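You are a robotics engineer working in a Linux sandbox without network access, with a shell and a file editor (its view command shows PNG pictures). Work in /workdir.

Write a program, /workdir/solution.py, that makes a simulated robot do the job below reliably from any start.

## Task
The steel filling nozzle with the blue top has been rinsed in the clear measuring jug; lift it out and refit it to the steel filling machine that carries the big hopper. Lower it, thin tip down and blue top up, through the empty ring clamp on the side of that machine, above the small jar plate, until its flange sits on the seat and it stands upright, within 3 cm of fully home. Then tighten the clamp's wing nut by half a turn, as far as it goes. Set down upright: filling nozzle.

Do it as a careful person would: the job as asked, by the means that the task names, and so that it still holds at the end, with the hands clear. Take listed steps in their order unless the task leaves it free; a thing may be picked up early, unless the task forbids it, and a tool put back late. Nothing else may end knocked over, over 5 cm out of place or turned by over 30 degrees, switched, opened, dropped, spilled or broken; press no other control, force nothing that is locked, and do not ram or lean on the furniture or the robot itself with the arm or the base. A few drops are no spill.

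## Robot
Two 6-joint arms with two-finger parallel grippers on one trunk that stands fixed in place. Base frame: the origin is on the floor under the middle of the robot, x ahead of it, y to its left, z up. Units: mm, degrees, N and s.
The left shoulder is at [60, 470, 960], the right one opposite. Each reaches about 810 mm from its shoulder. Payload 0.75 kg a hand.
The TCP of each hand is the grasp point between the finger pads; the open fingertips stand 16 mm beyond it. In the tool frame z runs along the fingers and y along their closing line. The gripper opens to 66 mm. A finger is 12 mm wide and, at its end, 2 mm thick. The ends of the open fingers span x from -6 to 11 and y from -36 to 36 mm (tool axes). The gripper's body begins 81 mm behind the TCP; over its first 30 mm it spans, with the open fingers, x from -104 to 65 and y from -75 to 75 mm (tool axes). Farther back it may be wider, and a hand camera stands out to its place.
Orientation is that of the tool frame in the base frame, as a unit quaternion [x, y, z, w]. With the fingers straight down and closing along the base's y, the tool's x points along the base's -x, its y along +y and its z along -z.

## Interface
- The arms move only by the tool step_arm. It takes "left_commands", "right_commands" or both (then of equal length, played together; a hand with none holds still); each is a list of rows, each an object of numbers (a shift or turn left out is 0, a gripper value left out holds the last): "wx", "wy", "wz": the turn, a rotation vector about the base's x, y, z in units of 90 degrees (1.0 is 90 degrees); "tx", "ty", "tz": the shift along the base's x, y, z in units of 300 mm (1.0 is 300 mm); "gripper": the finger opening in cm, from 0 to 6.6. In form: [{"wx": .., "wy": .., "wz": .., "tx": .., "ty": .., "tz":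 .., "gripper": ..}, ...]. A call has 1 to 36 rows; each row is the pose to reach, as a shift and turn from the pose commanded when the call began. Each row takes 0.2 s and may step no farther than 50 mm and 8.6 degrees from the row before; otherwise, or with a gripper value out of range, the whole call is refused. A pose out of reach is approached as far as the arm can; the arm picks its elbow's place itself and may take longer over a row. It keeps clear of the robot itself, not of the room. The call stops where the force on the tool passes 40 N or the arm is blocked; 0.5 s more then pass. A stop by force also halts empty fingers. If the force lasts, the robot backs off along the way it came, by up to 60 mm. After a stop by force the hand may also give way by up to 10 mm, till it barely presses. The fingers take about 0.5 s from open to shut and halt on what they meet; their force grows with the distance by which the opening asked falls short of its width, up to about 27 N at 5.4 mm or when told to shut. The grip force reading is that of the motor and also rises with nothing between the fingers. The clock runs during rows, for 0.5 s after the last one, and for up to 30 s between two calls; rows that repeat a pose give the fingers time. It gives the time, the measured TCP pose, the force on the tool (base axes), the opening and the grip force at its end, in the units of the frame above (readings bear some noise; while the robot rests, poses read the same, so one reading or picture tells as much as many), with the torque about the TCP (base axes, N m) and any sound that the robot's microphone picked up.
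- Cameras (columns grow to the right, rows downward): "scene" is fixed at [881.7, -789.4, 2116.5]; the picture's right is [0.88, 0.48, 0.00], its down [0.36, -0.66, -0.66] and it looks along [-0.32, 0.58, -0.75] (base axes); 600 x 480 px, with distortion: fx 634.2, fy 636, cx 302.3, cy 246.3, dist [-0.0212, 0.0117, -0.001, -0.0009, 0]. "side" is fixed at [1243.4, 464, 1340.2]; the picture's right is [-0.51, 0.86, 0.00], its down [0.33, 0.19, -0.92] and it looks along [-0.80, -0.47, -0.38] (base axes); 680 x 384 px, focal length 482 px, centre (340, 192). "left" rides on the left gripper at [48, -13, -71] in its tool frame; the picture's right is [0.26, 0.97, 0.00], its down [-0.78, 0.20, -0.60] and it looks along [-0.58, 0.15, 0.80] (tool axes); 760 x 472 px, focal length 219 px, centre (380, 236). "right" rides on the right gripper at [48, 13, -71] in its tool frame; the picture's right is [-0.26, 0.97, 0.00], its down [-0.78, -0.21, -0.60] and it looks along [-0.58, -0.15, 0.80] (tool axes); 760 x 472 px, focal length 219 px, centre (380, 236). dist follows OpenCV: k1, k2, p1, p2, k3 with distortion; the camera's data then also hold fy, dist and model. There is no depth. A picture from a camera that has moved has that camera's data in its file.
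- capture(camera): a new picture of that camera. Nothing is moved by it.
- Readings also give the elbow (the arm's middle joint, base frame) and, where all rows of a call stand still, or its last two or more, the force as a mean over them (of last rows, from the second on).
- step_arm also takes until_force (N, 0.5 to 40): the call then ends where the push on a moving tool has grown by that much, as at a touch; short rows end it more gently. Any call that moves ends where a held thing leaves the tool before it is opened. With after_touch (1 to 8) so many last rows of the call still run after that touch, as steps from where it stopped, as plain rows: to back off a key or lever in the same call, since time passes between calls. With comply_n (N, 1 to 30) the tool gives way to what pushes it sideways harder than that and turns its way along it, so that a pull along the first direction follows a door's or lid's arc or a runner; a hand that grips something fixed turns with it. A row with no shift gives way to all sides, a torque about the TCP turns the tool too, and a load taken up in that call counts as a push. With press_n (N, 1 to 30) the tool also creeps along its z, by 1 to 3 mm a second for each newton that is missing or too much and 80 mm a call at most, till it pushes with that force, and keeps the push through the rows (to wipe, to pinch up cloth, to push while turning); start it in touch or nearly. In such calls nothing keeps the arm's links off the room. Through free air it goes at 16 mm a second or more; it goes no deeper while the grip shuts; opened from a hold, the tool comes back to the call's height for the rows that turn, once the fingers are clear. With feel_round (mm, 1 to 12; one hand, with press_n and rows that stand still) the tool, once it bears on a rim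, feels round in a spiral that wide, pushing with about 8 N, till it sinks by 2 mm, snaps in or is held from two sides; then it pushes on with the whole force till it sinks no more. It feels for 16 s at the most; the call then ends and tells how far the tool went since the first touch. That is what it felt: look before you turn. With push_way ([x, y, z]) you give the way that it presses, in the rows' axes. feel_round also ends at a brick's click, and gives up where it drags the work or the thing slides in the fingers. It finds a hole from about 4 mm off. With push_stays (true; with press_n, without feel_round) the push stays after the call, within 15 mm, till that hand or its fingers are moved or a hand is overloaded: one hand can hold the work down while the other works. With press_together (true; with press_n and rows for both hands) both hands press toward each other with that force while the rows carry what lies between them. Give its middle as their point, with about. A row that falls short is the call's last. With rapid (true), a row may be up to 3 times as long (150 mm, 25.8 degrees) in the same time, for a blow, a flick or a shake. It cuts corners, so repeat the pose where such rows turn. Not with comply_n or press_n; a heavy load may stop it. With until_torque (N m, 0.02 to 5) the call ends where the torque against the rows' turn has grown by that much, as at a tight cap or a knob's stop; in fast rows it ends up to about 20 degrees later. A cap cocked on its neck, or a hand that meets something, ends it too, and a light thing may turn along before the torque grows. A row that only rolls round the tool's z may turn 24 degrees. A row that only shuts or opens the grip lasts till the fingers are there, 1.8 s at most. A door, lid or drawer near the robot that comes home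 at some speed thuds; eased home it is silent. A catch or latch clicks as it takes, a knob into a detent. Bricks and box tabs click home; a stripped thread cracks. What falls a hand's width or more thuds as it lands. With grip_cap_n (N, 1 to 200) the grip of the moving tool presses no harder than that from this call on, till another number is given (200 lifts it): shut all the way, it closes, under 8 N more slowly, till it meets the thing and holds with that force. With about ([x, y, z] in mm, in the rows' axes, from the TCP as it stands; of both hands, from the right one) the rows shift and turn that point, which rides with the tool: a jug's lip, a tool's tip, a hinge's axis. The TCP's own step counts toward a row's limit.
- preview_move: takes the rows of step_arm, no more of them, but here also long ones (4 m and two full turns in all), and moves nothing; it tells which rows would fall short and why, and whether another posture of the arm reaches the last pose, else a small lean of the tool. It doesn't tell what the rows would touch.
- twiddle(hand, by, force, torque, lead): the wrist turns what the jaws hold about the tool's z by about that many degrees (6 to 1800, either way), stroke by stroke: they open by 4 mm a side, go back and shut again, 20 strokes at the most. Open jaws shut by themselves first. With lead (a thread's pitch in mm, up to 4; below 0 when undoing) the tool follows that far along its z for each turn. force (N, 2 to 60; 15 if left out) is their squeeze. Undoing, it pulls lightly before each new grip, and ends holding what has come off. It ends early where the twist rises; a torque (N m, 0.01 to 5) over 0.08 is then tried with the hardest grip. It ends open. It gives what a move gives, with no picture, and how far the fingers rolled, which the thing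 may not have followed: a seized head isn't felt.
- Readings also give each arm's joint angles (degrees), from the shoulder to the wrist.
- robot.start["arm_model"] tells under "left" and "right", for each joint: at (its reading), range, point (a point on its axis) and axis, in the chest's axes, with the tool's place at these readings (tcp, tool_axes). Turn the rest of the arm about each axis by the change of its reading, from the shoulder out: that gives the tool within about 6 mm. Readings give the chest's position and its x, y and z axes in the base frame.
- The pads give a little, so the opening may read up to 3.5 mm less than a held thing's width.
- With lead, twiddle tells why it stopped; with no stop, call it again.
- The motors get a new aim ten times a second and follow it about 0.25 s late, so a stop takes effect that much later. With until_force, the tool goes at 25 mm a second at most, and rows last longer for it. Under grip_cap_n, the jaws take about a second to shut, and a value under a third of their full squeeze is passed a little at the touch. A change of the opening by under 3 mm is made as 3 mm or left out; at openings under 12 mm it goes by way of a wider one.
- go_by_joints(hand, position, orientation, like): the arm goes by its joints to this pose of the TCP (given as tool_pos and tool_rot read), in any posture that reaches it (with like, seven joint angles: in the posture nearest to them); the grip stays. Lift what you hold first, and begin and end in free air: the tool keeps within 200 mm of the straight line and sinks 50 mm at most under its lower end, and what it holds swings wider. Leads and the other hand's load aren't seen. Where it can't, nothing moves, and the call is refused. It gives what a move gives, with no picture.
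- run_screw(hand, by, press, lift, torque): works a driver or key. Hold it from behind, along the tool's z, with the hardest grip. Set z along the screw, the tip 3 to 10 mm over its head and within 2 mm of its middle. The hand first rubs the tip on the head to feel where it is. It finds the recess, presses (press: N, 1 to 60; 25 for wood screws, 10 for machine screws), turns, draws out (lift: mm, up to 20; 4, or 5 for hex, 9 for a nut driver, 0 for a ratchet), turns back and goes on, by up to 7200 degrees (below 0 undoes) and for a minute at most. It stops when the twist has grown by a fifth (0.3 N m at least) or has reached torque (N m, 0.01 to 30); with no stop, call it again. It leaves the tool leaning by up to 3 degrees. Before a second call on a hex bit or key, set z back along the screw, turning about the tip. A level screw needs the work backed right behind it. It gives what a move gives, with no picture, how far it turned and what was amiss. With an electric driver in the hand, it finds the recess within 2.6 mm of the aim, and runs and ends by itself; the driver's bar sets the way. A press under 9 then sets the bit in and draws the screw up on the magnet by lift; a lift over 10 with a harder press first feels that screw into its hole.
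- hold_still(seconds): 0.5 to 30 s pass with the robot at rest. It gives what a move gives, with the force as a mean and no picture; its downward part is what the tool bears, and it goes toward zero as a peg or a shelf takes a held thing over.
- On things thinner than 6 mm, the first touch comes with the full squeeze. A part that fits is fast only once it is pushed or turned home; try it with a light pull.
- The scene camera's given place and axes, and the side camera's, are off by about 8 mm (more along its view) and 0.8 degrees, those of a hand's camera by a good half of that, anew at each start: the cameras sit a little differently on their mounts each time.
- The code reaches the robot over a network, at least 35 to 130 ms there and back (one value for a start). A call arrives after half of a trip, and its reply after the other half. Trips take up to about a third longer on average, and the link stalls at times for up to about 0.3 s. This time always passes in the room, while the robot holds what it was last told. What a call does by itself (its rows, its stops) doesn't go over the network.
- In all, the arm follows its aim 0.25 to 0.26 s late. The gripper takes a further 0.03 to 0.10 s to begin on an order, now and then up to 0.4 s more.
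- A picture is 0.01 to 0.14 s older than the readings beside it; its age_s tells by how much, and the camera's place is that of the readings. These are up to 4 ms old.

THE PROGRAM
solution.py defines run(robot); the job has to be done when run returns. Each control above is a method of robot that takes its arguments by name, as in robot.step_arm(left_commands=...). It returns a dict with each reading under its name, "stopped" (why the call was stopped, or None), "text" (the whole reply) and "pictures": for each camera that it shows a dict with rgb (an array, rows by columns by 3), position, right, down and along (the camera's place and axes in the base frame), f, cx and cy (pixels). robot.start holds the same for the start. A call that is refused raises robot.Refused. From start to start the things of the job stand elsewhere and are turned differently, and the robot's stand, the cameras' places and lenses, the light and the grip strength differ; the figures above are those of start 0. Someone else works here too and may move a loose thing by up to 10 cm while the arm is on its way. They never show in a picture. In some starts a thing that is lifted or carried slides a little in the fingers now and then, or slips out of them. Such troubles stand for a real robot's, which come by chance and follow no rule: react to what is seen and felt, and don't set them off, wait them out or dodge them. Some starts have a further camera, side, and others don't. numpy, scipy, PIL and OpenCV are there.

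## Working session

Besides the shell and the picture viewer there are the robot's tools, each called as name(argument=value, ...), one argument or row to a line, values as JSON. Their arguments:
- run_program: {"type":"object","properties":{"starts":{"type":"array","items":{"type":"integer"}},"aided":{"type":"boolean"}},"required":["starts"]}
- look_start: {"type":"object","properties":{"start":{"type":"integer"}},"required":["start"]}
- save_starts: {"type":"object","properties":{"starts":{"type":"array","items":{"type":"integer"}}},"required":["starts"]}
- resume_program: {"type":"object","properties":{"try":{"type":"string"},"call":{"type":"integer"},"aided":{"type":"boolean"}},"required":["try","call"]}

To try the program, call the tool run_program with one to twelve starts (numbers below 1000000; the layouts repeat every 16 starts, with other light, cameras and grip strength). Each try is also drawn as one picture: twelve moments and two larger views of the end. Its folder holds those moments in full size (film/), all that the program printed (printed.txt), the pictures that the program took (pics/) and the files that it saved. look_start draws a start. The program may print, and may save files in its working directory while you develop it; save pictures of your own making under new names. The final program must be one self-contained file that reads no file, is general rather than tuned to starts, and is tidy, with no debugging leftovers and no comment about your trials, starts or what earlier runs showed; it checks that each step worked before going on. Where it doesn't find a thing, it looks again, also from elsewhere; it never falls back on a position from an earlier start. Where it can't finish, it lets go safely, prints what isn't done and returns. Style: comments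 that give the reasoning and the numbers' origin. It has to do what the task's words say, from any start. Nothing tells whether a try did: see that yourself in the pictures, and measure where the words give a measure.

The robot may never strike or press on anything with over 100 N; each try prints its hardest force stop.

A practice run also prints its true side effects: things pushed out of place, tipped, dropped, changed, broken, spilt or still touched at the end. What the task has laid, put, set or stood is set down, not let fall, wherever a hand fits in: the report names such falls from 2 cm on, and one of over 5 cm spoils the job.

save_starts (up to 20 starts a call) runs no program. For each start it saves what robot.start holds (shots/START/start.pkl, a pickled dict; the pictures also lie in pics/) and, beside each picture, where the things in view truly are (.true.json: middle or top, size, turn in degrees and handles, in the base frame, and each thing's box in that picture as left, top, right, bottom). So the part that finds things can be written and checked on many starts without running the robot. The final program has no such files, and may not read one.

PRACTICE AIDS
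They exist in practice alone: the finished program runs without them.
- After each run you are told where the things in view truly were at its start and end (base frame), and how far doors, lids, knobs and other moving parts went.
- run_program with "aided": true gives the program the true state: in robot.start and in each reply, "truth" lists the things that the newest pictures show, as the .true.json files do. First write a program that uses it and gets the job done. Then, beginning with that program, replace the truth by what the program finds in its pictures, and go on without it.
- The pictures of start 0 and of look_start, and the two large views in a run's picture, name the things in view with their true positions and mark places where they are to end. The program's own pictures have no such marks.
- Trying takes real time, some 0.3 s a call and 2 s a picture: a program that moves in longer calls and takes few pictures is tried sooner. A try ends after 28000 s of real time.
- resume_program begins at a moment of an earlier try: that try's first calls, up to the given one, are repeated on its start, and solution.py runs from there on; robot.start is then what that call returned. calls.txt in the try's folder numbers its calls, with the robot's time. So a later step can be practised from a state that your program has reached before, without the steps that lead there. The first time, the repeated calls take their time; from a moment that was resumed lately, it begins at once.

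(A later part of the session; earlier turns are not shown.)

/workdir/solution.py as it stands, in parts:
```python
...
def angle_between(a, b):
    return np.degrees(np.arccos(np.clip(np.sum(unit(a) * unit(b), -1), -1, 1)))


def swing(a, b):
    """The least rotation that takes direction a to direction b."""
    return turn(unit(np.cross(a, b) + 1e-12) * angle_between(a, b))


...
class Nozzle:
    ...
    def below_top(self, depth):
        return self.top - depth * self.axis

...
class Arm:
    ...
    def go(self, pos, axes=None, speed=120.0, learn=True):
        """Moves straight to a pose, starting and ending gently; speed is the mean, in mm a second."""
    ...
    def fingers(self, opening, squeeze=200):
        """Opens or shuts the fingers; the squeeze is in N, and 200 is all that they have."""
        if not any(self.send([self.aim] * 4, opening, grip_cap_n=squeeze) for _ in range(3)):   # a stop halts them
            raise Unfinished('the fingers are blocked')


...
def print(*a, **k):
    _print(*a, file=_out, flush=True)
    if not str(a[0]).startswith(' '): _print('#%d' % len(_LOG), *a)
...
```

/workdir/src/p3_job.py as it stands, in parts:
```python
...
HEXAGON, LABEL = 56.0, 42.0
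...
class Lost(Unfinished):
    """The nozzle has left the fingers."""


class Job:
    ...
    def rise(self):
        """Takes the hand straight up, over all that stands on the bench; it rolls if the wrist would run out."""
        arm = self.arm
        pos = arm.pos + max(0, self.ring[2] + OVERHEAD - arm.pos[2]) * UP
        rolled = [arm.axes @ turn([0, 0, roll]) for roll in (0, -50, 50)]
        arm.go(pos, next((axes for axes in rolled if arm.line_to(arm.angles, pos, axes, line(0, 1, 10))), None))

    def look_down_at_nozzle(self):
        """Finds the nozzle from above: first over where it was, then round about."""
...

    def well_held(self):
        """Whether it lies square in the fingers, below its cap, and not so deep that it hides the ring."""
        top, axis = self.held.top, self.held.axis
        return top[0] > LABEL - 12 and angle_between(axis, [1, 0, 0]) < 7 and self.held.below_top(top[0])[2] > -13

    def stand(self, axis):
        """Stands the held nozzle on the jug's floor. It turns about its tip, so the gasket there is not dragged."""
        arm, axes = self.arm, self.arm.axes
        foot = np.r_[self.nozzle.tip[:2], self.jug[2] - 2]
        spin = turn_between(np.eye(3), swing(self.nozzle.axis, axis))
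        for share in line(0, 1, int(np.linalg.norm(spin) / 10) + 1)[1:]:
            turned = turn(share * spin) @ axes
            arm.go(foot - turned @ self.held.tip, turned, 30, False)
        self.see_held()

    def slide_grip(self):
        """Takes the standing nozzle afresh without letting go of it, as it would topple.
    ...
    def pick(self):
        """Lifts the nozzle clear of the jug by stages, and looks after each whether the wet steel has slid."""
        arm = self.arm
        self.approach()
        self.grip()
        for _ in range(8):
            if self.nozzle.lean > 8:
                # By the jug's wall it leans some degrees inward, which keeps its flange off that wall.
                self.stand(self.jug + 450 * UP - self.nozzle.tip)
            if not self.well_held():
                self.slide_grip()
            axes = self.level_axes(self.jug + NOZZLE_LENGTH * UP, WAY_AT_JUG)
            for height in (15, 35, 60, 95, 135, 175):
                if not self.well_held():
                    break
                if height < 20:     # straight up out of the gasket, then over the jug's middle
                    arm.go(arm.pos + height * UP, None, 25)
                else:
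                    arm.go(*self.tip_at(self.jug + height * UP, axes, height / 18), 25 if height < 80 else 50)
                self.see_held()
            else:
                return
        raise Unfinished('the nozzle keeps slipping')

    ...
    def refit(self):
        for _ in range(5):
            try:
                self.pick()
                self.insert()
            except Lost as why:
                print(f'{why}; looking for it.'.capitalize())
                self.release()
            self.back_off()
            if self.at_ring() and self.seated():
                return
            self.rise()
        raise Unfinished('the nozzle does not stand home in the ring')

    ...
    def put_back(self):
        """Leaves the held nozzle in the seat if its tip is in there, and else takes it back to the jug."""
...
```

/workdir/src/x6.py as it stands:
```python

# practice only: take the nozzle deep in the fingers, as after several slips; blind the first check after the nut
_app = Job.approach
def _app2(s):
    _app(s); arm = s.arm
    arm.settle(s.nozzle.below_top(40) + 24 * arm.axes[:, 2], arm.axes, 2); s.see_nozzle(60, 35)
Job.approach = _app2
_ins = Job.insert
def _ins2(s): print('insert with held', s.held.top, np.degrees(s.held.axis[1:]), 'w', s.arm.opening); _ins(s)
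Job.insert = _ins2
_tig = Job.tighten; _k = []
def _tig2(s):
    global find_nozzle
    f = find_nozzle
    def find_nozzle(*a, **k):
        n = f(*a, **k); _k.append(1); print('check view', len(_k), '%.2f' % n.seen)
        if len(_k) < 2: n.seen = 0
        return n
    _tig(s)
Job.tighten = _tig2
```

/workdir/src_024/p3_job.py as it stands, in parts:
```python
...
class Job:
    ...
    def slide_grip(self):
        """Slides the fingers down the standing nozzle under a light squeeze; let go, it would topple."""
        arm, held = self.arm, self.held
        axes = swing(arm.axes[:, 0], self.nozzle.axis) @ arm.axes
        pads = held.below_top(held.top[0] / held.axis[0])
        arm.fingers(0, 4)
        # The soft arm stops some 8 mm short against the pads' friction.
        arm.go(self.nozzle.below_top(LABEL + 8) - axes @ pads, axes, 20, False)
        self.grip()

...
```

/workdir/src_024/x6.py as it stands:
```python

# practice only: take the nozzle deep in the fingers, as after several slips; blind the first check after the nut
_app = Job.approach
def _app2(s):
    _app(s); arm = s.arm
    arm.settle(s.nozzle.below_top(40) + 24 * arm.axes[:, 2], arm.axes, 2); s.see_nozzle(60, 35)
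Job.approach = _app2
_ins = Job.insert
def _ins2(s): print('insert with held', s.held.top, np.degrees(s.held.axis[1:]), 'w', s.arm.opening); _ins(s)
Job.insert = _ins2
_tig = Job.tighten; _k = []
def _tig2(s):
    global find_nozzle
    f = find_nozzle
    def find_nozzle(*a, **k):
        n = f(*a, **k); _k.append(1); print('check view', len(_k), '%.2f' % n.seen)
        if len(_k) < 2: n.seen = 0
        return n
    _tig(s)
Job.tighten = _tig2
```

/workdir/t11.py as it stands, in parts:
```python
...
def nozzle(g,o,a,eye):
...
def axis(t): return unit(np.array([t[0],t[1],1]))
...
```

run_program(
  starts=[3,4,8,11,15,2],
  aided=true,
)

```text
start 3: the program ran to its end; ended at 128 s after 83 calls; force stops 0; side effects: none; picture: runs/025_start3/film.png
truly, at the start (base frame, mm): wide filling nozzle middle [314.0, -80.0, 968.0], turned -90.0 degrees; nozzle holder top [650.0, 120.0, 918.0], turned -90.0 degrees; clamp wing nut middle [624.0, 72.0, 1023.0], turned to 180.0 degrees (shut 0.0, open 180.0); jar cap middle [545.0, -475.0, 886.0], turned -50.0 degrees; fill button middle [575.0, 280.0, 951.0], slid to -0.0 (shut 0.0, open 3.0); nozzle clamp middle [633.0, 110.0, 1024.0], turned to 0.0 degrees (shut 0.0, open 40.0); jar cap middle [555.0, -390.0, 886.0], turned -90.0 degrees; lotion jug middle [314.0, -95.0, 920.0], turned -90.0 degrees; filled cream jar middle [545.0, -475.0, 868.0], turned -50.0 degrees; filled cream jar middle [555.0, -390.0, 868.0], turned -90.0 degrees; rear clamp half middle [667.0, 110.0, 1024.0], turned to 0.0 degrees (shut 0.0, open 40.0); dose dial middle [575.0, 410.0, 955.0], turned to 120.0 degrees (shut 0.0, open 120.0); jar puck middle [580.0, -625.0, 892.0], turned -87.0 degrees; open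 cream jar middle [560.0, -275.0, 868.0], turned -15.0 degrees
truly, at the end (base frame, mm): wide filling nozzle middle [649.0, 121.0, 1044.0], turned -91.0 degrees; nozzle holder top [650.0, 120.0, 918.0], turned -90.0 degrees; clamp wing nut middle [623.0, 72.0, 1023.0], turned to -0.0 degrees (shut 0.0, open 180.0); nozzle clamp middle [632.0, 110.0, 1024.0], turned to 0.6 degrees (shut 0.0, open 40.0); rear clamp half middle [668.0, 110.0, 1024.0], turned to 0.6 degrees (shut 0.0, open 40.0); hopper lid middle [750.0, 275.0, 1282.0], turned -90.0 degrees; fill button middle [575.0, 280.0, 951.0], slid to -0.0 (shut 0.0, open 3.0); jar cap middle [545.0, -475.0, 886.0], turned -50.0 degrees; dose dial middle [575.0, 410.0, 955.0], turned to 120.0 degrees (shut 0.0, open 120.0); jar cap middle [555.0, -390.0, 886.0], turned -90.0 degrees; filled cream jar middle [545.0, -475.0, 868.0], turned -50.0 degrees; filled cream jar middle [555.0, -390.0, 868.0], turned -90.0 degrees; fine filling nozzle middle [905.0, 210.0, 974.0], turned -90.0 degrees; purge cup middle [750.0, 10.0, 876.0], turned -90.0 degrees; jar puck middle [580.0, -625.0, 892.0], turned -87.0 degrees; open cream jar middle [560.0, -275.0, 868.0], turned -15.0 degrees
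truly, parts that move: clamp wing nut turns from 0 (shut) to 180 (open) degrees: 180 at the start, -0 to 180 on the way, -0 at the end; fill button slides from 0 (shut) to 3 (open) mm: -0 at the start, -0 to -0 on the way, -0 at the end; nozzle clamp turns from 0 (shut) to 40 (open) degrees: 0 at the start, 0 to 0.6 on the way, 0.6 at the end; rear clamp half turns from 0 (shut) to 40 (open) degrees: 0 at the start, 0 to 0.6 on the way, 0.6 at the end; dose dial turns from 0 (shut) to 120 (open) degrees: 120 at the start, 120 to 120 on the way, 120 at the end; filler piston slides from 0 (shut) to 40 (open) mm: -0 at the start, -0 to -0 on the way, -0 at the end; seals drawer slides from 0 (shut) to 340 (open) mm: 0 at the start, 0 to 0 on the way, 0 at the end
#16 slid [2.  2.5 1.7] 0.7 deg tip [306.7 -78.3 851. ]
#18 slid [-0.3  0.3 -3.7] 1.5 deg tip [305.8 -81.5 854.1]
#18 stand from #16 lean 2.9
#23 slide_grip from #16 held [34.   1.7 -2.9] [0.9 0.5] lean 9.2
#35 insert with held [34.   1.7 -3. ] [0.9 0.5] w 23.2
#68 stroke from #56 (170, False)
#78 stroke from #68 (180, np.True_)
#80 check view 1 0.77
#83 check view 2 0.78
#83 Done: the nozzle stands in the ring clamp, and the wing nut is at its stop.
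#83 calls 83 real 115 s

start 4: the program ran to its end; ended at 215 s after 147 calls; force stops 0; side effects: none; picture: runs/025_start4/film.png
truly, at the start (base frame, mm): wide filling nozzle middle [375.0, -198.0, 968.0], turned -90.0 degrees; nozzle holder top [650.0, -80.0, 918.0], turned -90.0 degrees; clamp wing nut middle [624.0, -128.0, 1023.0], turned to 180.0 degrees (shut 0.0, open 180.0); lotion jug middle [375.0, -213.0, 920.0], turned -90.0 degrees; filler power switch middle [575.0, 340.0, 955.0], turned to 90.0 degrees (shut 0.0, open 90.0); nozzle clamp middle [633.0, -90.0, 1024.0], turned to 0.0 degrees (shut 0.0, open 40.0); rear clamp half middle [667.0, -90.0, 1024.0], turned to 0.0 degrees (shut 0.0, open 40.0); dose dial middle [575.0, 210.0, 955.0], turned to 120.0 degrees (shut 0.0, open 120.0); fill button middle [575.0, 80.0, 951.0], slid to -0.0 (shut 0.0, open 3.0); open cream jar middle [545.0, -390.0, 868.0], turned -40.0 degrees; seals drawer middle [402.0, -270.0, 738.0], slid to 0.0 (shut 0.0, open 340.0)
truly, at the end (base frame, mm): wide filling nozzle middle [650.0, -81.0, 1044.0], turned -65.0 degrees; nozzle holder top [650.0, -80.0, 918.0], turned -90.0 degrees; clamp wing nut middle [624.0, -128.0, 1023.0], turned to -0.0 degrees (shut 0.0, open 180.0); nozzle clamp middle [633.0, -90.0, 1024.0], turned to -0.0 degrees (shut 0.0, open 40.0); rear clamp half middle [667.0, -90.0, 1024.0], turned to -0.0 degrees (shut 0.0, open 40.0); hopper lid middle [750.0, 75.0, 1282.0], turned -90.0 degrees; fill button middle [575.0, 80.0, 951.0], slid to -0.0 (shut 0.0, open 3.0); lotion jug middle [375.0, -210.0, 920.0], turned -91.0 degrees; filler power switch middle [575.0, 340.0, 955.0], turned to 90.0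 degrees (shut 0.0, open 90.0); purge cup middle [750.0, -190.0, 876.0], turned -90.0 degrees; dose dial middle [575.0, 210.0, 955.0], turned to 120.0 degrees (shut 0.0, open 120.0); fine filling nozzle middle [905.0, 10.0, 974.0], turned -90.0 degrees; open cream jar middle [545.0, -390.0, 868.0], turned -40.0 degrees
truly, parts that move: clamp wing nut turns from 0 (shut) to 180 (open) degrees: 180 at the start, -0 to 180 on the way, -0 at the end; filler power switch turns from 0 (shut) to 90 (open) degrees: 90 at the start, 90 to 90 on the way, 90 at the end; nozzle clamp turns from 0 (shut) to 40 (open) degrees: 0 at the start, 0 to 0.1 on the way, -0 at the end; rear clamp half turns from 0 (shut) to 40 (open) degrees: 0 at the start, 0 to 0.1 on the way, -0 at the end; dose dial turns from 0 (shut) to 120 (open) degrees: 120 at the start, 120 to 120 on the way, 120 at the end; fill button slides from 0 (shut) to 3 (open) mm: -0 at the start, -0 to -0 on the way, -0 at the end; seals drawer slides from 0 (shut) to 340 (open) mm: 0 at the start, 0 to 0 on the way, 0 at the end; filler piston slides from 0 (shut) to 40 (open) mm: -0 at the start, -0 to -0 on the way, -0 at the end
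#18 stand from #16 lean 4.7
#23 slide_grip from #16 held [36.1 -0.8 -3.3] [-0.8  0.4] lean 11.1
#25 slid [-17.8   0.1   5. ] 0.5 deg tip [ 388.  -189.   856.8]
#28 stand from #25 lean 3.2
#32 stand from #30 lean 4.2
#37 slid [-1.3 -0.2  4.2] 1.4 deg tip [ 379.7 -195.6  853.9]
#37 slide_grip from #28 held [18.8 -0.8  1.7] [-1.4  4. ] lean 5.5
#39 stand from #37 lean 4.3
#44 slid [-1.4 -0.2  4.2] 1.4 deg tip [ 380.4 -193.4  853.9]
#44 slide_grip from #37 held [19.6 -0.8  1.5] [-1.   4.5] lean 5.6
#46 stand from #44 lean 4.5
#50 stopped ['stopped in row 9 (right hand): the held thing left the tool; the commanded pose is now the']
#53 slid [-1.6 -0.1  3.7] 1.1 deg tip [ 381.1 -191.3  854.1]
#53 slide_grip from #44 held [19.8 -0.8  1.2] [-1.   4.3] lean 5.6
#55 stand from #53 lean 4.6
#57 nozzle not seen
#61 The nozzle slipped out of the fingers; looking for it.
#67 nozzle moved [ 61.8 -13.1 -30. ] lean 30
#86 slid [-1.2 -0.7  1.5] 2.4 deg tip [ 364.3 -178.8  853.5]
#86 stand from #82 lean 2.9
#90 stand from #88 lean 4.5
#95 slide_grip from #86 held [38.  -0.8 -2.9] [-0.7  0.9] lean 9.9
#107 insert with held [38.  -0.7 -3.1] [-0.6  0.7] w 23.1
#117 slid [-2.8  0.1 -2. ] 0.1 deg tip [ 655.8  -82.1 1022.4]
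#142 stroke from #129 (180, np.True_)
#144 check view 1 0.74
#147 check view 2 0.74
#147 Done: the nozzle stands in the ring clamp, and the wing nut is at its stop.
#147 calls 147 real 265 s

start 8: the program ran to its end; ended at 116 s after 77 calls; force stops 0; side effects: none; picture: runs/025_start8/film.png
truly, at the start (base frame, mm): wide filling nozzle middle [475.0, -17.0, 968.0], turned -90.0 degrees; nozzle holder top [750.0, 320.0, 918.0], turned -90.0 degrees; clamp wing nut middle [724.0, 272.0, 1023.0], turned to 180.0 degrees (shut 0.0, open 180.0); lotion jug middle [475.0, -32.0, 920.0], turned -90.0 degrees
truly, at the end (base frame, mm): wide filling nozzle middle [749.0, 320.0, 1044.0], turned -85.0 degrees; nozzle holder top [750.0, 320.0, 918.0], turned -90.0 degrees; clamp wing nut middle [724.0, 272.0, 1023.0], turned to -0.0 degrees (shut 0.0, open 180.0); nozzle clamp middle [733.0, 310.0, 1024.0], turned to -0.0 degrees (shut 0.0, open 40.0); rear clamp half middle [767.0, 310.0, 1024.0], turned to -0.0 degrees (shut 0.0, open 40.0); hopper lid middle [850.0, 475.0, 1282.0], turned -90.0 degrees; fill button middle [675.0, 480.0, 951.0], slid to -0.0 (shut 0.0, open 3.0); dose dial middle [675.0, 610.0, 955.0], turned to 120.0 degrees (shut 0.0, open 120.0); purge cup middle [850.0, 210.0, 876.0], turned -90.0 degrees; fine filling nozzle middle [1005.0, 410.0, 974.0], turned -90.0 degrees
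truly, parts that move: clamp wing nut turns from 0 (shut) to 180 (open) degrees: 180 at the start, -0 to 180 on the way, -0 at the end; nozzle clamp turns from 0 (shut) to 40 (open) degrees: 0 at the start, 0 to 0.2 on the way, -0 at the end; rear clamp half turns from 0 (shut) to 40 (open) degrees: 0 at the start, 0 to 0.2 on the way, -0 at the end; fill button slides from 0 (shut) to 3 (open) mm: -0 at the start, -0 to -0 on the way, -0 at the end; dose dial turns from 0 (shut) to 120 (open) degrees: 120 at the start, 120 to 120 on the way, 120 at the end; seals drawer slides from 0 (shut) to 340 (open) mm: 0 at the start, 0 to 0 on the way, 0 at the end; filler piston slides from 0 (shut) to 40 (open) mm: -0 at the start, -0 to -0 on the way, -0 at the end
#19 stand from #17 lean 3.3
#24 slid [ 7.3 -0.1  4.8] 1.4 deg tip [464.6 -22.5 856.9]
#24 slide_grip from #17 held [45.9  0.1  2.6] [-0.   0.3] lean 11.8
#36 insert with held [45.9  0.1  2.5] [-0.1  0.3] w 25.5
#72 stroke from #56 (180, np.True_)
#74 check view 1 0.77
#77 check view 2 0.85
#77 Done: the nozzle stands in the ring clamp, and the wing nut is at its stop.
#77 calls 77 real 112 s

start 11: the program ran to its end; ended at 108 s after 74 calls; force stops 0; side effects: none; picture: runs/025_start11/film.png
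truly, at the start (base frame, mm): wide filling nozzle middle [375.0, 118.0, 968.0], turned -90.0 degrees; nozzle holder top [650.0, 220.0, 918.0], turned -90.0 degrees; clamp wing nut middle [624.0, 172.0, 1023.0], turned to 180.0 degrees (shut 0.0, open 180.0); lotion jug middle [375.0, 103.0, 920.0], turned -90.0 degrees; jar cap middle [545.0, -375.0, 886.0], turned -50.0 degrees; nozzle clamp middle [633.0, 210.0, 1024.0], turned to 0.0 degrees (shut 0.0, open 40.0); fill button middle [575.0, 380.0, 951.0], slid to -0.0 (shut 0.0, open 3.0); filled cream jar middle [545.0, -375.0, 868.0], turned -50.0 degrees; jar puck middle [580.0, -525.0, 892.0], turned -87.0 degrees; jar cap middle [555.0, -290.0, 886.0], turned -90.0 degrees; rear clamp half middle [667.0, 210.0, 1024.0], turned to 0.0 degrees (shut 0.0, open 40.0); filled cream jar middle [555.0, -290.0, 868.0], turned -90.0 degrees; packing drawer middle [402.0, -530.0, 738.0], slid to 0.0 (shut 0.0, open 340.0)
truly, at the end (base frame, mm): wide filling nozzle middle [649.0, 220.0, 1044.0], turned -84.0 degrees; nozzle holder top [650.0, 220.0, 918.0], turned -90.0 degrees; clamp wing nut middle [624.0, 172.0, 1023.0], turned to -0.0 degrees (shut 0.0, open 180.0); nozzle clamp middle [633.0, 210.0, 1024.0], turned to -0.0 degrees (shut 0.0, open 40.0); rear clamp half middle [667.0, 210.0, 1024.0], turned to -0.0 degrees (shut 0.0, open 40.0); hopper lid middle [750.0, 375.0, 1282.0], turned -90.0 degrees; fill button middle [575.0, 380.0, 951.0], slid to -0.0 (shut 0.0, open 3.0); lotion jug middle [375.0, 103.0, 920.0], turned -90.0 degrees; jar cap middle [545.0, -375.0, 886.0], turned -50.0 degrees; dose dial middle [575.0, 510.0, 955.0], turned to 120.0 degrees (shut 0.0, open 120.0); purge cup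 middle [750.0, 110.0, 876.0], turned -90.0 degrees; filled cream jar middle [545.0, -375.0, 868.0], turned -50.0 degrees; jar puck middle [580.0, -525.0, 892.0], turned -87.0 degrees; fine filling nozzle middle [905.0, 310.0, 974.0], turned -90.0 degrees; jar cap middle [555.0, -290.0, 886.0], turned -90.0 degrees; filled cream jar middle [555.0, -290.0, 868.0], turned -90.0 degrees
truly, parts that move: clamp wing nut turns from 0 (shut) to 180 (open) degrees: 180 at the start, -0 to 180 on the way, -0 at the end; nozzle clamp turns from 0 (shut) to 40 (open) degrees: 0 at the start, 0 to 0.1 on the way, -0 at the end; fill button slides from 0 (shut) to 3 (open) mm: -0 at the start, -0 to -0 on the way, -0 at the end; rear clamp half turns from 0 (shut) to 40 (open) degrees: 0 at the start, 0 to 0.1 on the way, -0 at the end; packing drawer slides from 0 (shut) to 340 (open) mm: 0 at the start, 0 to 0 on the way, 0 at the end; dose dial turns from 0 (shut) to 120 (open) degrees: 120 at the start, 120 to 120 on the way, 120 at the end; filler piston slides from 0 (shut) to 40 (open) mm: -0 at the start, -0 to -0 on the way, -0 at the end
#19 stand from #17 lean 4.1
#24 slide_grip from #17 held [36.3  0.5 -3. ] [0.6 0.2] lean 10.2
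#36 insert with held [36.3  0.5 -3.1] [0.6 0.1] w 23.2
#69 stroke from #56 (180, np.True_)
#71 check view 1 0.75
#74 check view 2 0.81
#74 Done: the nozzle stands in the ring clamp, and the wing nut is at its stop.
#74 calls 74 real 114 s

start 15: the program ran to its end; ended at 108 s after 74 calls; force stops 0; side effects: none; picture: runs/025_start15/film.png
truly, at the start (base frame, mm): wide filling nozzle middle [375.0, -622.0, 968.0], turned -90.0 degrees; nozzle holder top [650.0, -480.0, 918.0], turned -90.0 degrees; clamp wing nut middle [624.0, -528.0, 1023.0], turned to 180.0 degrees (shut 0.0, open 180.0); fill button middle [575.0, -320.0, 951.0], slid to -0.0 (shut 0.0, open 3.0); dose dial middle [575.0, -190.0, 955.0], turned to 120.0 degrees (shut 0.0, open 120.0); nozzle clamp middle [633.0, -490.0, 1024.0], turned to 0.0 degrees (shut 0.0, open 40.0); lotion jug middle [375.0, -637.0, 920.0], turned -90.0 degrees; filler power switch middle [575.0, -60.0, 955.0], turned to 90.0 degrees (shut 0.0, open 90.0); rear clamp half middle [667.0, -490.0, 1024.0], turned to 0.0 degrees (shut 0.0, open 40.0)
truly, at the end (base frame, mm): wide filling nozzle middle [649.0, -479.0, 1044.0], turned -76.0 degrees; nozzle holder top [650.0, -480.0, 918.0], turned -90.0 degrees; clamp wing nut middle [624.0, -528.0, 1023.0], turned to -0.0 degrees (shut 0.0, open 180.0); nozzle clamp middle [633.0, -490.0, 1024.0], turned to 0.0 degrees (shut 0.0, open 40.0); rear clamp half middle [667.0, -490.0, 1024.0], turned to 0.0 degrees (shut 0.0, open 40.0); hopper lid middle [750.0, -325.0, 1282.0], turned -90.0 degrees; fill button middle [575.0, -320.0, 951.0], slid to -0.0 (shut 0.0, open 3.0); lotion jug middle [375.0, -637.0, 920.0], turned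 -90.0 degrees; purge cup middle [750.0, -590.0, 876.0], turned -90.0 degrees; dose dial middle [575.0, -190.0, 955.0], turned to 120.0 degrees (shut 0.0, open 120.0); fine filling nozzle middle [905.0, -390.0, 974.0], turned -90.0 degrees; open cream jar middle [545.0, -790.0, 868.0], turned -40.0 degrees
truly, parts that move: clamp wing nut turns from 0 (shut) to 180 (open) degrees: 180 at the start, -0 to 180 on the way, -0 at the end; fill button slides from 0 (shut) to 3 (open) mm: -0 at the start, -0 to -0 on the way, -0 at the end; dose dial turns from 0 (shut) to 120 (open) degrees: 120 at the start, 120 to 120 on the way, 120 at the end; nozzle clamp turns from 0 (shut) to 40 (open) degrees: 0 at the start, 0 to 0 on the way, 0 at the end; filler power switch turns from 0 (shut) to 90 (open) degrees: 90 at the start, 90 to 90 on the way, 90 at the end; rear clamp half turns from 0 (shut) to 40 (open) degrees: 0 at the start, 0 to 0 on the way, 0 at the end; seals drawer slides from 0 (shut) to 340 (open) mm: 0 at the start, 0 to 0 on the way, 0 at the end; filler piston slides from 0 (shut) to 40 (open) mm: -0 at the start, -0 to -0 on the way, -0 at the end
#18 stand from #16 lean 4.1
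#23 slide_grip from #16 held [37.4  0.3 -4.1] [0.3 0.7] lean 10.4
#35 insert with held [37.4  0.3 -4.1] [0.4 0.7] w 23.3
#69 stroke from #55 (180, np.True_)
#71 check view 1 0.76
#74 check view 2 0.80
#74 Done: the nozzle stands in the ring clamp, and the wing nut is at its stop.
#74 calls 74 real 107 s

start 2: the program ran to its end; ended at 167 s after 116 calls; force stops 0; side effects: none; picture: runs/025_start2/film.png
truly, at the start (base frame, mm): wide filling nozzle middle [382.0, 170.0, 968.0], turned -90.0 degrees; nozzle holder top [700.0, 370.0, 918.0], turned -90.0 degrees; clamp wing nut middle [674.0, 322.0, 1023.0], turned to 180.0 degrees (shut 0.0, open 180.0); lotion jug middle [382.0, 155.0, 920.0], turned -90.0 degrees; nozzle clamp middle [683.0, 360.0, 1024.0], turned to 0.0 degrees (shut 0.0, open 40.0); fill button middle [625.0, 530.0, 951.0], slid to -0.0 (shut 0.0, open 3.0); check scale tare button middle [579.0, -610.0, 867.0], slid to -0.0 (shut 0.0, open 2.0); rear clamp half middle [717.0, 360.0, 1024.0], turned to 0.0 degrees (shut 0.0, open 40.0); jar puck middle [630.0, -375.0, 892.0], turned -87.0 degrees
truly, at the end (base frame, mm): wide filling nozzle middle [699.0, 370.0, 1044.0], turned -27.0 degrees; nozzle holder top [700.0, 370.0, 918.0], turned -90.0 degrees; clamp wing nut middle [674.0, 322.0, 1023.0], turned to -0.0 degrees (shut 0.0, open 180.0); nozzle clamp middle [683.0, 360.0, 1024.0], turned to 0.0 degrees (shut 0.0, open 40.0); rear clamp half middle [717.0, 360.0, 1024.0], turned to 0.0 degrees (shut 0.0, open 40.0); hopper lid middle [800.0, 525.0, 1282.0], turned -90.0 degrees; fill button middle [625.0, 530.0, 951.0], slid to -0.0 (shut 0.0, open 3.0); dose dial middle [625.0, 660.0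, 955.0], turned to 120.0 degrees (shut 0.0, open 120.0); purge cup middle [800.0, 260.0, 876.0], turned -90.0 degrees; fine filling nozzle middle [955.0, 460.0, 974.0], turned -90.0 degrees; lotion jug middle [379.0, 155.0, 920.0], turned -90.0 degrees; check scale tare button middle [579.0, -610.0, 867.0], slid to -0.0 (shut 0.0, open 2.0); jar puck middle [630.0, -375.0, 892.0], turned -87.0 degrees
truly, parts that move: clamp wing nut turns from 0 (shut) to 180 (open) degrees: 180 at the start, -0 to 180 on the way, -0 at the end; nozzle clamp turns from 0 (shut) to 40 (open) degrees: 0 at the start, 0 to 1.2 on the way, 0 at the end; fill button slides from 0 (shut) to 3 (open) mm: -0 at the start, -0 to -0 on the way, -0 at the end; check scale tare button slides from 0 (shut) to 2 (open) mm: -0 at the start, -0 to -0 on the way, -0 at the end; rear clamp half turns from 0 (shut) to 40 (open) degrees: 0 at the start, 0 to 1.2 on the way, 0 at the end; dose dial turns from 0 (shut) to 120 (open) degrees: 120 at the start, 120 to 120 on the way, 120 at the end; seals drawer slides from 0 (shut) to 340 (open) mm: 0 at the start, 0 to 0 on the way, 0 at the end; filler piston slides from 0 (shut) to 40 (open) mm: -0 at the start, -0 to -0 on the way, -0 at the end
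#16 slid [2.3 0.2 2. ] 0.2 deg tip [386.2 167.  848.9]
#18 stand from #16 lean 3.8
#20 nozzle not seen
#24 The nozzle slipped out of the fingers; looking for it.
#30 nozzle moved [ 63.6   6.  -24. ] lean 28
#45 stand from #41 lean 4.6
#49 stand from #47 lean 4.1
#54 slid [ 1.7 -0.2 -9.9] 3.4 deg tip [378.3 159.7 853.6]
#54 slide_grip from #45 held [ 45.5  -0.1 -14.5] [ 0.1 -3.7] lean 4.7
#66 insert with held [ 45.5   0.  -14.7] [ 0.2 -3.9] w 23.2
#68 slid [-7.5 -0.8 -7.7] 3.2 deg tip [ 638.8  360.5 1051. ]
#77 lower_to from #75 CAUGHT [-2.6  2.5 -5.4]
#111 stroke from #97 (180, np.True_)
#113 check view 1 0.77
#116 check view 2 0.82
#116 Done: the nozzle stands in the ring clamp, and the wing nut is at its stop.
#116 calls 116 real 197 s
```

```bash
cd /workdir && grep -E '^ *#(1[5-9]|2[0-4]) ' runs/025_start2/dev.txt | cut -c1-190; grep -A3 -E '^ *#(18|20) look' runs/025_start2/dev.txt | cut -c1-190; echo; grep -E '^ *#(3[0-9]|4[0-4]|5[4-9]|6[01]) ' runs/025_start4/dev.txt | cut -c1-190; echo; grep -E '^ *#(4[5-9]|5[0-4]) ' runs/025_start2/dev.txt | cut -c1-190
```

```text
  #15 fingers (0,) [ 409.6  167.1 1041.8] F[-3  3 -2] w20.8/33
  #16 look derr [ 0.1 -0.  -0.  -0.   0.   0.  -0.  -0.  -0. ]
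  #17 t25 go [ 420.7  166.  1035.1] err [-1.5  0.3  5.2] [-0.7 -0.2  0.3] dq [ 0.3 -0.6 -0.2  0.6 -0.3 -0.2] ---++- F[-3  0 -4] w20.8/33
  #18 look derr [ 0.  0.  0. -0. -0. -0.  0. -0. -0.]
  #19 fingers (23.5,) [ 420.3  166.4 1042.7] F[-2  2 -8] w22.9/0
  #20 look derr [ 0. -0. -0. -0.  0. -0. -0.  0.  0.]
  #21 t29 go [ 399.4  167.4 1035.3] err [ 0.8 -0.5  7.5] [-1.4 -0.2  0. ] dq [-0.1 -0.8 -0.5  0.2  0.3  0.2] +-++-+ F[  7 -11  -5] w22.9/0
  #22 fingers (0,) [ 399.7  167.6 1042.6] F[  7 -11  -5] w0.0/25
  #23 fingers (0,) [ 399.5  167.8 1042.6] F[  6 -10  -5] w0.0/26
  #24 look derr [ 0. -0. -0. -0. -0.  0. -0.  0. -0.]
  #18 look derr [ 0.  0.  0. -0. -0. -0.  0. -0. -0.]
     nozzle [ 398.3  168.  1080.5] [3.7 0.5] 0.73 lean range 5
stand from #16 lean 3.8
  #19 fingers (23.5,) [ 420.3  166.4 1042.7] F[-2  2 -8] w22.9/0
--
  #20 look derr [ 0. -0. -0. -0.  0. -0. -0.  0.  0.]
     nozzle [ 454.7  175.3 1062.3] [6.7 3. ] 0.30 lean range 5
     nozzle None [3.7 0.5] 0.00 lean range 35
nozzle not seen

  #30 look derr [ 0.  0.  0. -0.  0. -0.  0.  0. -0.]
  #31 t43 go [ 394.8 -197.8 1060.4] err [-1.5 -0.5  5.1] [ 0.3 -0.5 -0.3] dq [ 0.3 -0.5 -0.2  0.3 -0.6 -0.3] -+-++- F[ -8 -11   0] w23.9/25
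  #32 look derr [-0.1  0.   0.   0.  -0.   0.   0.  -0.   0. ]
  #33 fingers (23.5,) [ 393.9 -198.5 1065.4] F[-6 -9  0] w23.9/25
  #34 look derr [ 0.  0.  0.  0.  0.  0.  0. -0. -0.]
  #35 t48 go [ 397.8 -197.1 1039.6] err [ 1.3 -0.2 25. ] [ 1.1 -2.6  0.4] dq [-0.3 -2.3 -0.9 -1.4 -0.3 -1.3] -++--+ F[ 2  1 20] w23.9/25
  #36 fingers (0,) [ 399.1 -197.4 1064.6] F[ 2  0 19] w23.9/25
  #37 look derr [ 0.1 -0.  -0.  -0.   0.   0.  -0.  -0.   0. ]
  #38 t52 go [ 394.3 -195.8 1059.8] err [ 1.  -1.3  5.3] [ 0.7 -0.1 -0.1] dq [-0.2 -0.7 -0.3  0.1  0.3 -0.3] +++--+ F[ 0 -2  6] w23.9/25
  #39 look derr [-0. -0. -0.  0. -0. -0.  0.  0. -0.]
  #40 fingers (23.5,) [ 395.3 -197.4 1065.3] F[-1  1 -1] w23.9/25
  #41 look derr [-0.1 -0.  -0.   0.  -0.  -0.  -0.   0.  -0. ]
  #42 t58 go [ 398.8 -196.4 1040.1] err [ 1.4 -1.  24.1] [ 0.8 -3.2  0.3] dq [-0.4 -2.  -0.6 -2.  -0.9 -0.8] -++++- F[-2 -3 16] w23.7/25
  #43 fingers (0,) [ 400.4 -196.9 1064.2] F[-1 -4 15] w23.7/25
  #44 look derr [ 0. -0. -0. -0.  0.  0. -0. -0.  0.]
  #54 t75 go [ 396.2 -191.6 1058.8] err [ 0.4 -0.8  5.6] [ 0.5  0.1 -0.2] dq [-0.1 -0.8 -0.5  0.6  0.3 -0.8] +++--+ F[2 0 7] w23.5/25
  #55 look derr [ 0. -0. -0. -0. -0. -0.  0.  0.  0.]
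  #56 fingers (23.5,) [ 396.4 -192.1 1064.6] F[ 0 -1  0] w23.5/0
  #57 look derr [-0.1 -0.  -0.   0.  -0.  -0.   0.   0.  -0. ]
  #58 t80 go [ 399.  -191.  1040.3] err [-0.2 -1.5  2.6] [ 0.4 -0.1 -0.3] dq [ 0.  -0.4 -0.   0.3 -0.2 -0.1] -++++- F[-4 -7  2] w23.5/0
  #59 fingers (0,) [ 399.2 -191.7 1042.1] F[-2 -4  2] w0.0/20
  #60 fingers (0,) [ 399.3 -191.8 1042. ] F[-1 -3  3] w0.0/20
  #61 look derr [ 0.  0.  0.  0.  0.  0.  0. -0. -0.]

  #45 look derr [ 0.  -0.  -0.   0.  -0.1 -0.  -0.  -0.  -0. ]
  #46 t64 go [ 407.3  158.7 1042.4] err [-0.5  0.3  2.5] [-0.9  0.4 -0.1] dq [-0.  -0.6 -0.1  0.5  0.6  0.1] -+---+ F[-6 12 -2] w20.8/33
  #47 look derr [-0.1  0.   0.   0.   0.  -0.1 -0.   0.   0. ]
  #48 t66 go [ 416.2  155.6 1030.3] err [0.6 0.3 9.3] [-1.  -0.5  0. ] dq [-0.1 -0.9 -0.4  0.1  0.1 -0.2] -+-++- F[-8 10  0] w20.8/33
  #49 look derr [ 0. -0. -0. -0.  0.  0.  0.  0. -0.]
  #50 fingers (23.5,) [ 416.7  156.2 1036.6] F[-5 10  1] w23.9/0
  #51 look derr [ 0. -0. -0. -0. -0.  0. -0. -0. -0.]
  #52 t70 go [ 406.3  158.2 1038.9] err [ 0.7 -0.4  1.5] [-0.4  0.4  0.1] dq [-0.1 -0.2 -0.4  0.6  0.5 -0.3] +++--+ F[2 0 1] w23.2/31
  #53 fingers (0,) [ 406.9  157.9 1040. ] F[3 0 1] w23.2/31
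  #54 look derr [-0.  0.  0.  0.  0. -0.  0.  0.  0.]
```

```bash
cd /workdir && cp src_024/p3_job.py src/p3_job.py && python3 - <<'E'
p='src/p3_job.py'; s=open(p).read()
old=s[s.index('    def well_held(self):'):s.index('    def stand(self, axis):')]
new='''    def at_pads(self):
        """The point of the held nozzle's axis that lies between the pads, in the tool frame."""
        return self.held.below_top(self.held.top[0] / self.held.axis[0])

    def too_deep(self):
        # The fingers form a V, so each slip drives it toward the palm. There its cap hides the ring from the camera.
        return self.at_pads()[2] < -17

    def well_held(self):
        return self.held.top[0] > LABEL - 12 and angle_between(self.held.axis, [1, 0, 0]) < 7 and not self.too_deep()

'''
s=s.replace(old,new)
s=s.replace('''        arm, held = self.arm, self.held
        axes = swing(arm.axes[:, 0], self.nozzle.axis) @ arm.axes
        pads = held.below_top(held.top[0] / held.axis[0])
        arm.fingers(0, 4)
        # The soft arm stops some 8 mm short against the pads' friction.
        arm.go(self.nozzle.below_top(LABEL + 8) - axes @ pads, axes, 20, False)
''','''        arm = self.arm
        axes = swing(arm.axes[:, 0], self.nozzle.axis) @ arm.axes
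        arm.fingers(0, 4)
        # The soft arm stops some 8 mm short against the pads' friction.
        arm.go(self.nozzle.below_top(LABEL + 8) - axes @ self.at_pads(), axes, 20, False)
''')
s=s.replace('''            if not self.well_held():
                self.slide_grip()
''','''            if self.too_deep():
                self.put_back()
                raise Lost('the nozzle slid too deep into the fingers')
            if not self.well_held():
                self.slide_grip()
''')
s=s.replace("print(f'{why}; looking for it.'.capitalize())","print(f'{why}; taking it afresh.'.capitalize())")
s=s.replace('"""The nozzle has left the fingers."""','"""The grip on the nozzle is lost."""')
open(p,'w').write(s)
p='src/x6.py'; s=open(p).read()
s=s.replace("def _app2(s):\n    _app(s); arm = s.arm\n","_n = []\ndef _app2(s):\n    _app(s); arm = s.arm; _n.append(1)\n    if len(_n) > 1: return\n")
s=s[:s.index('_tig = Job')]
open(p,'w').write(s)
E
./build.sh; cat src/x6.py >> solution.py
```

```text
(no output)
```

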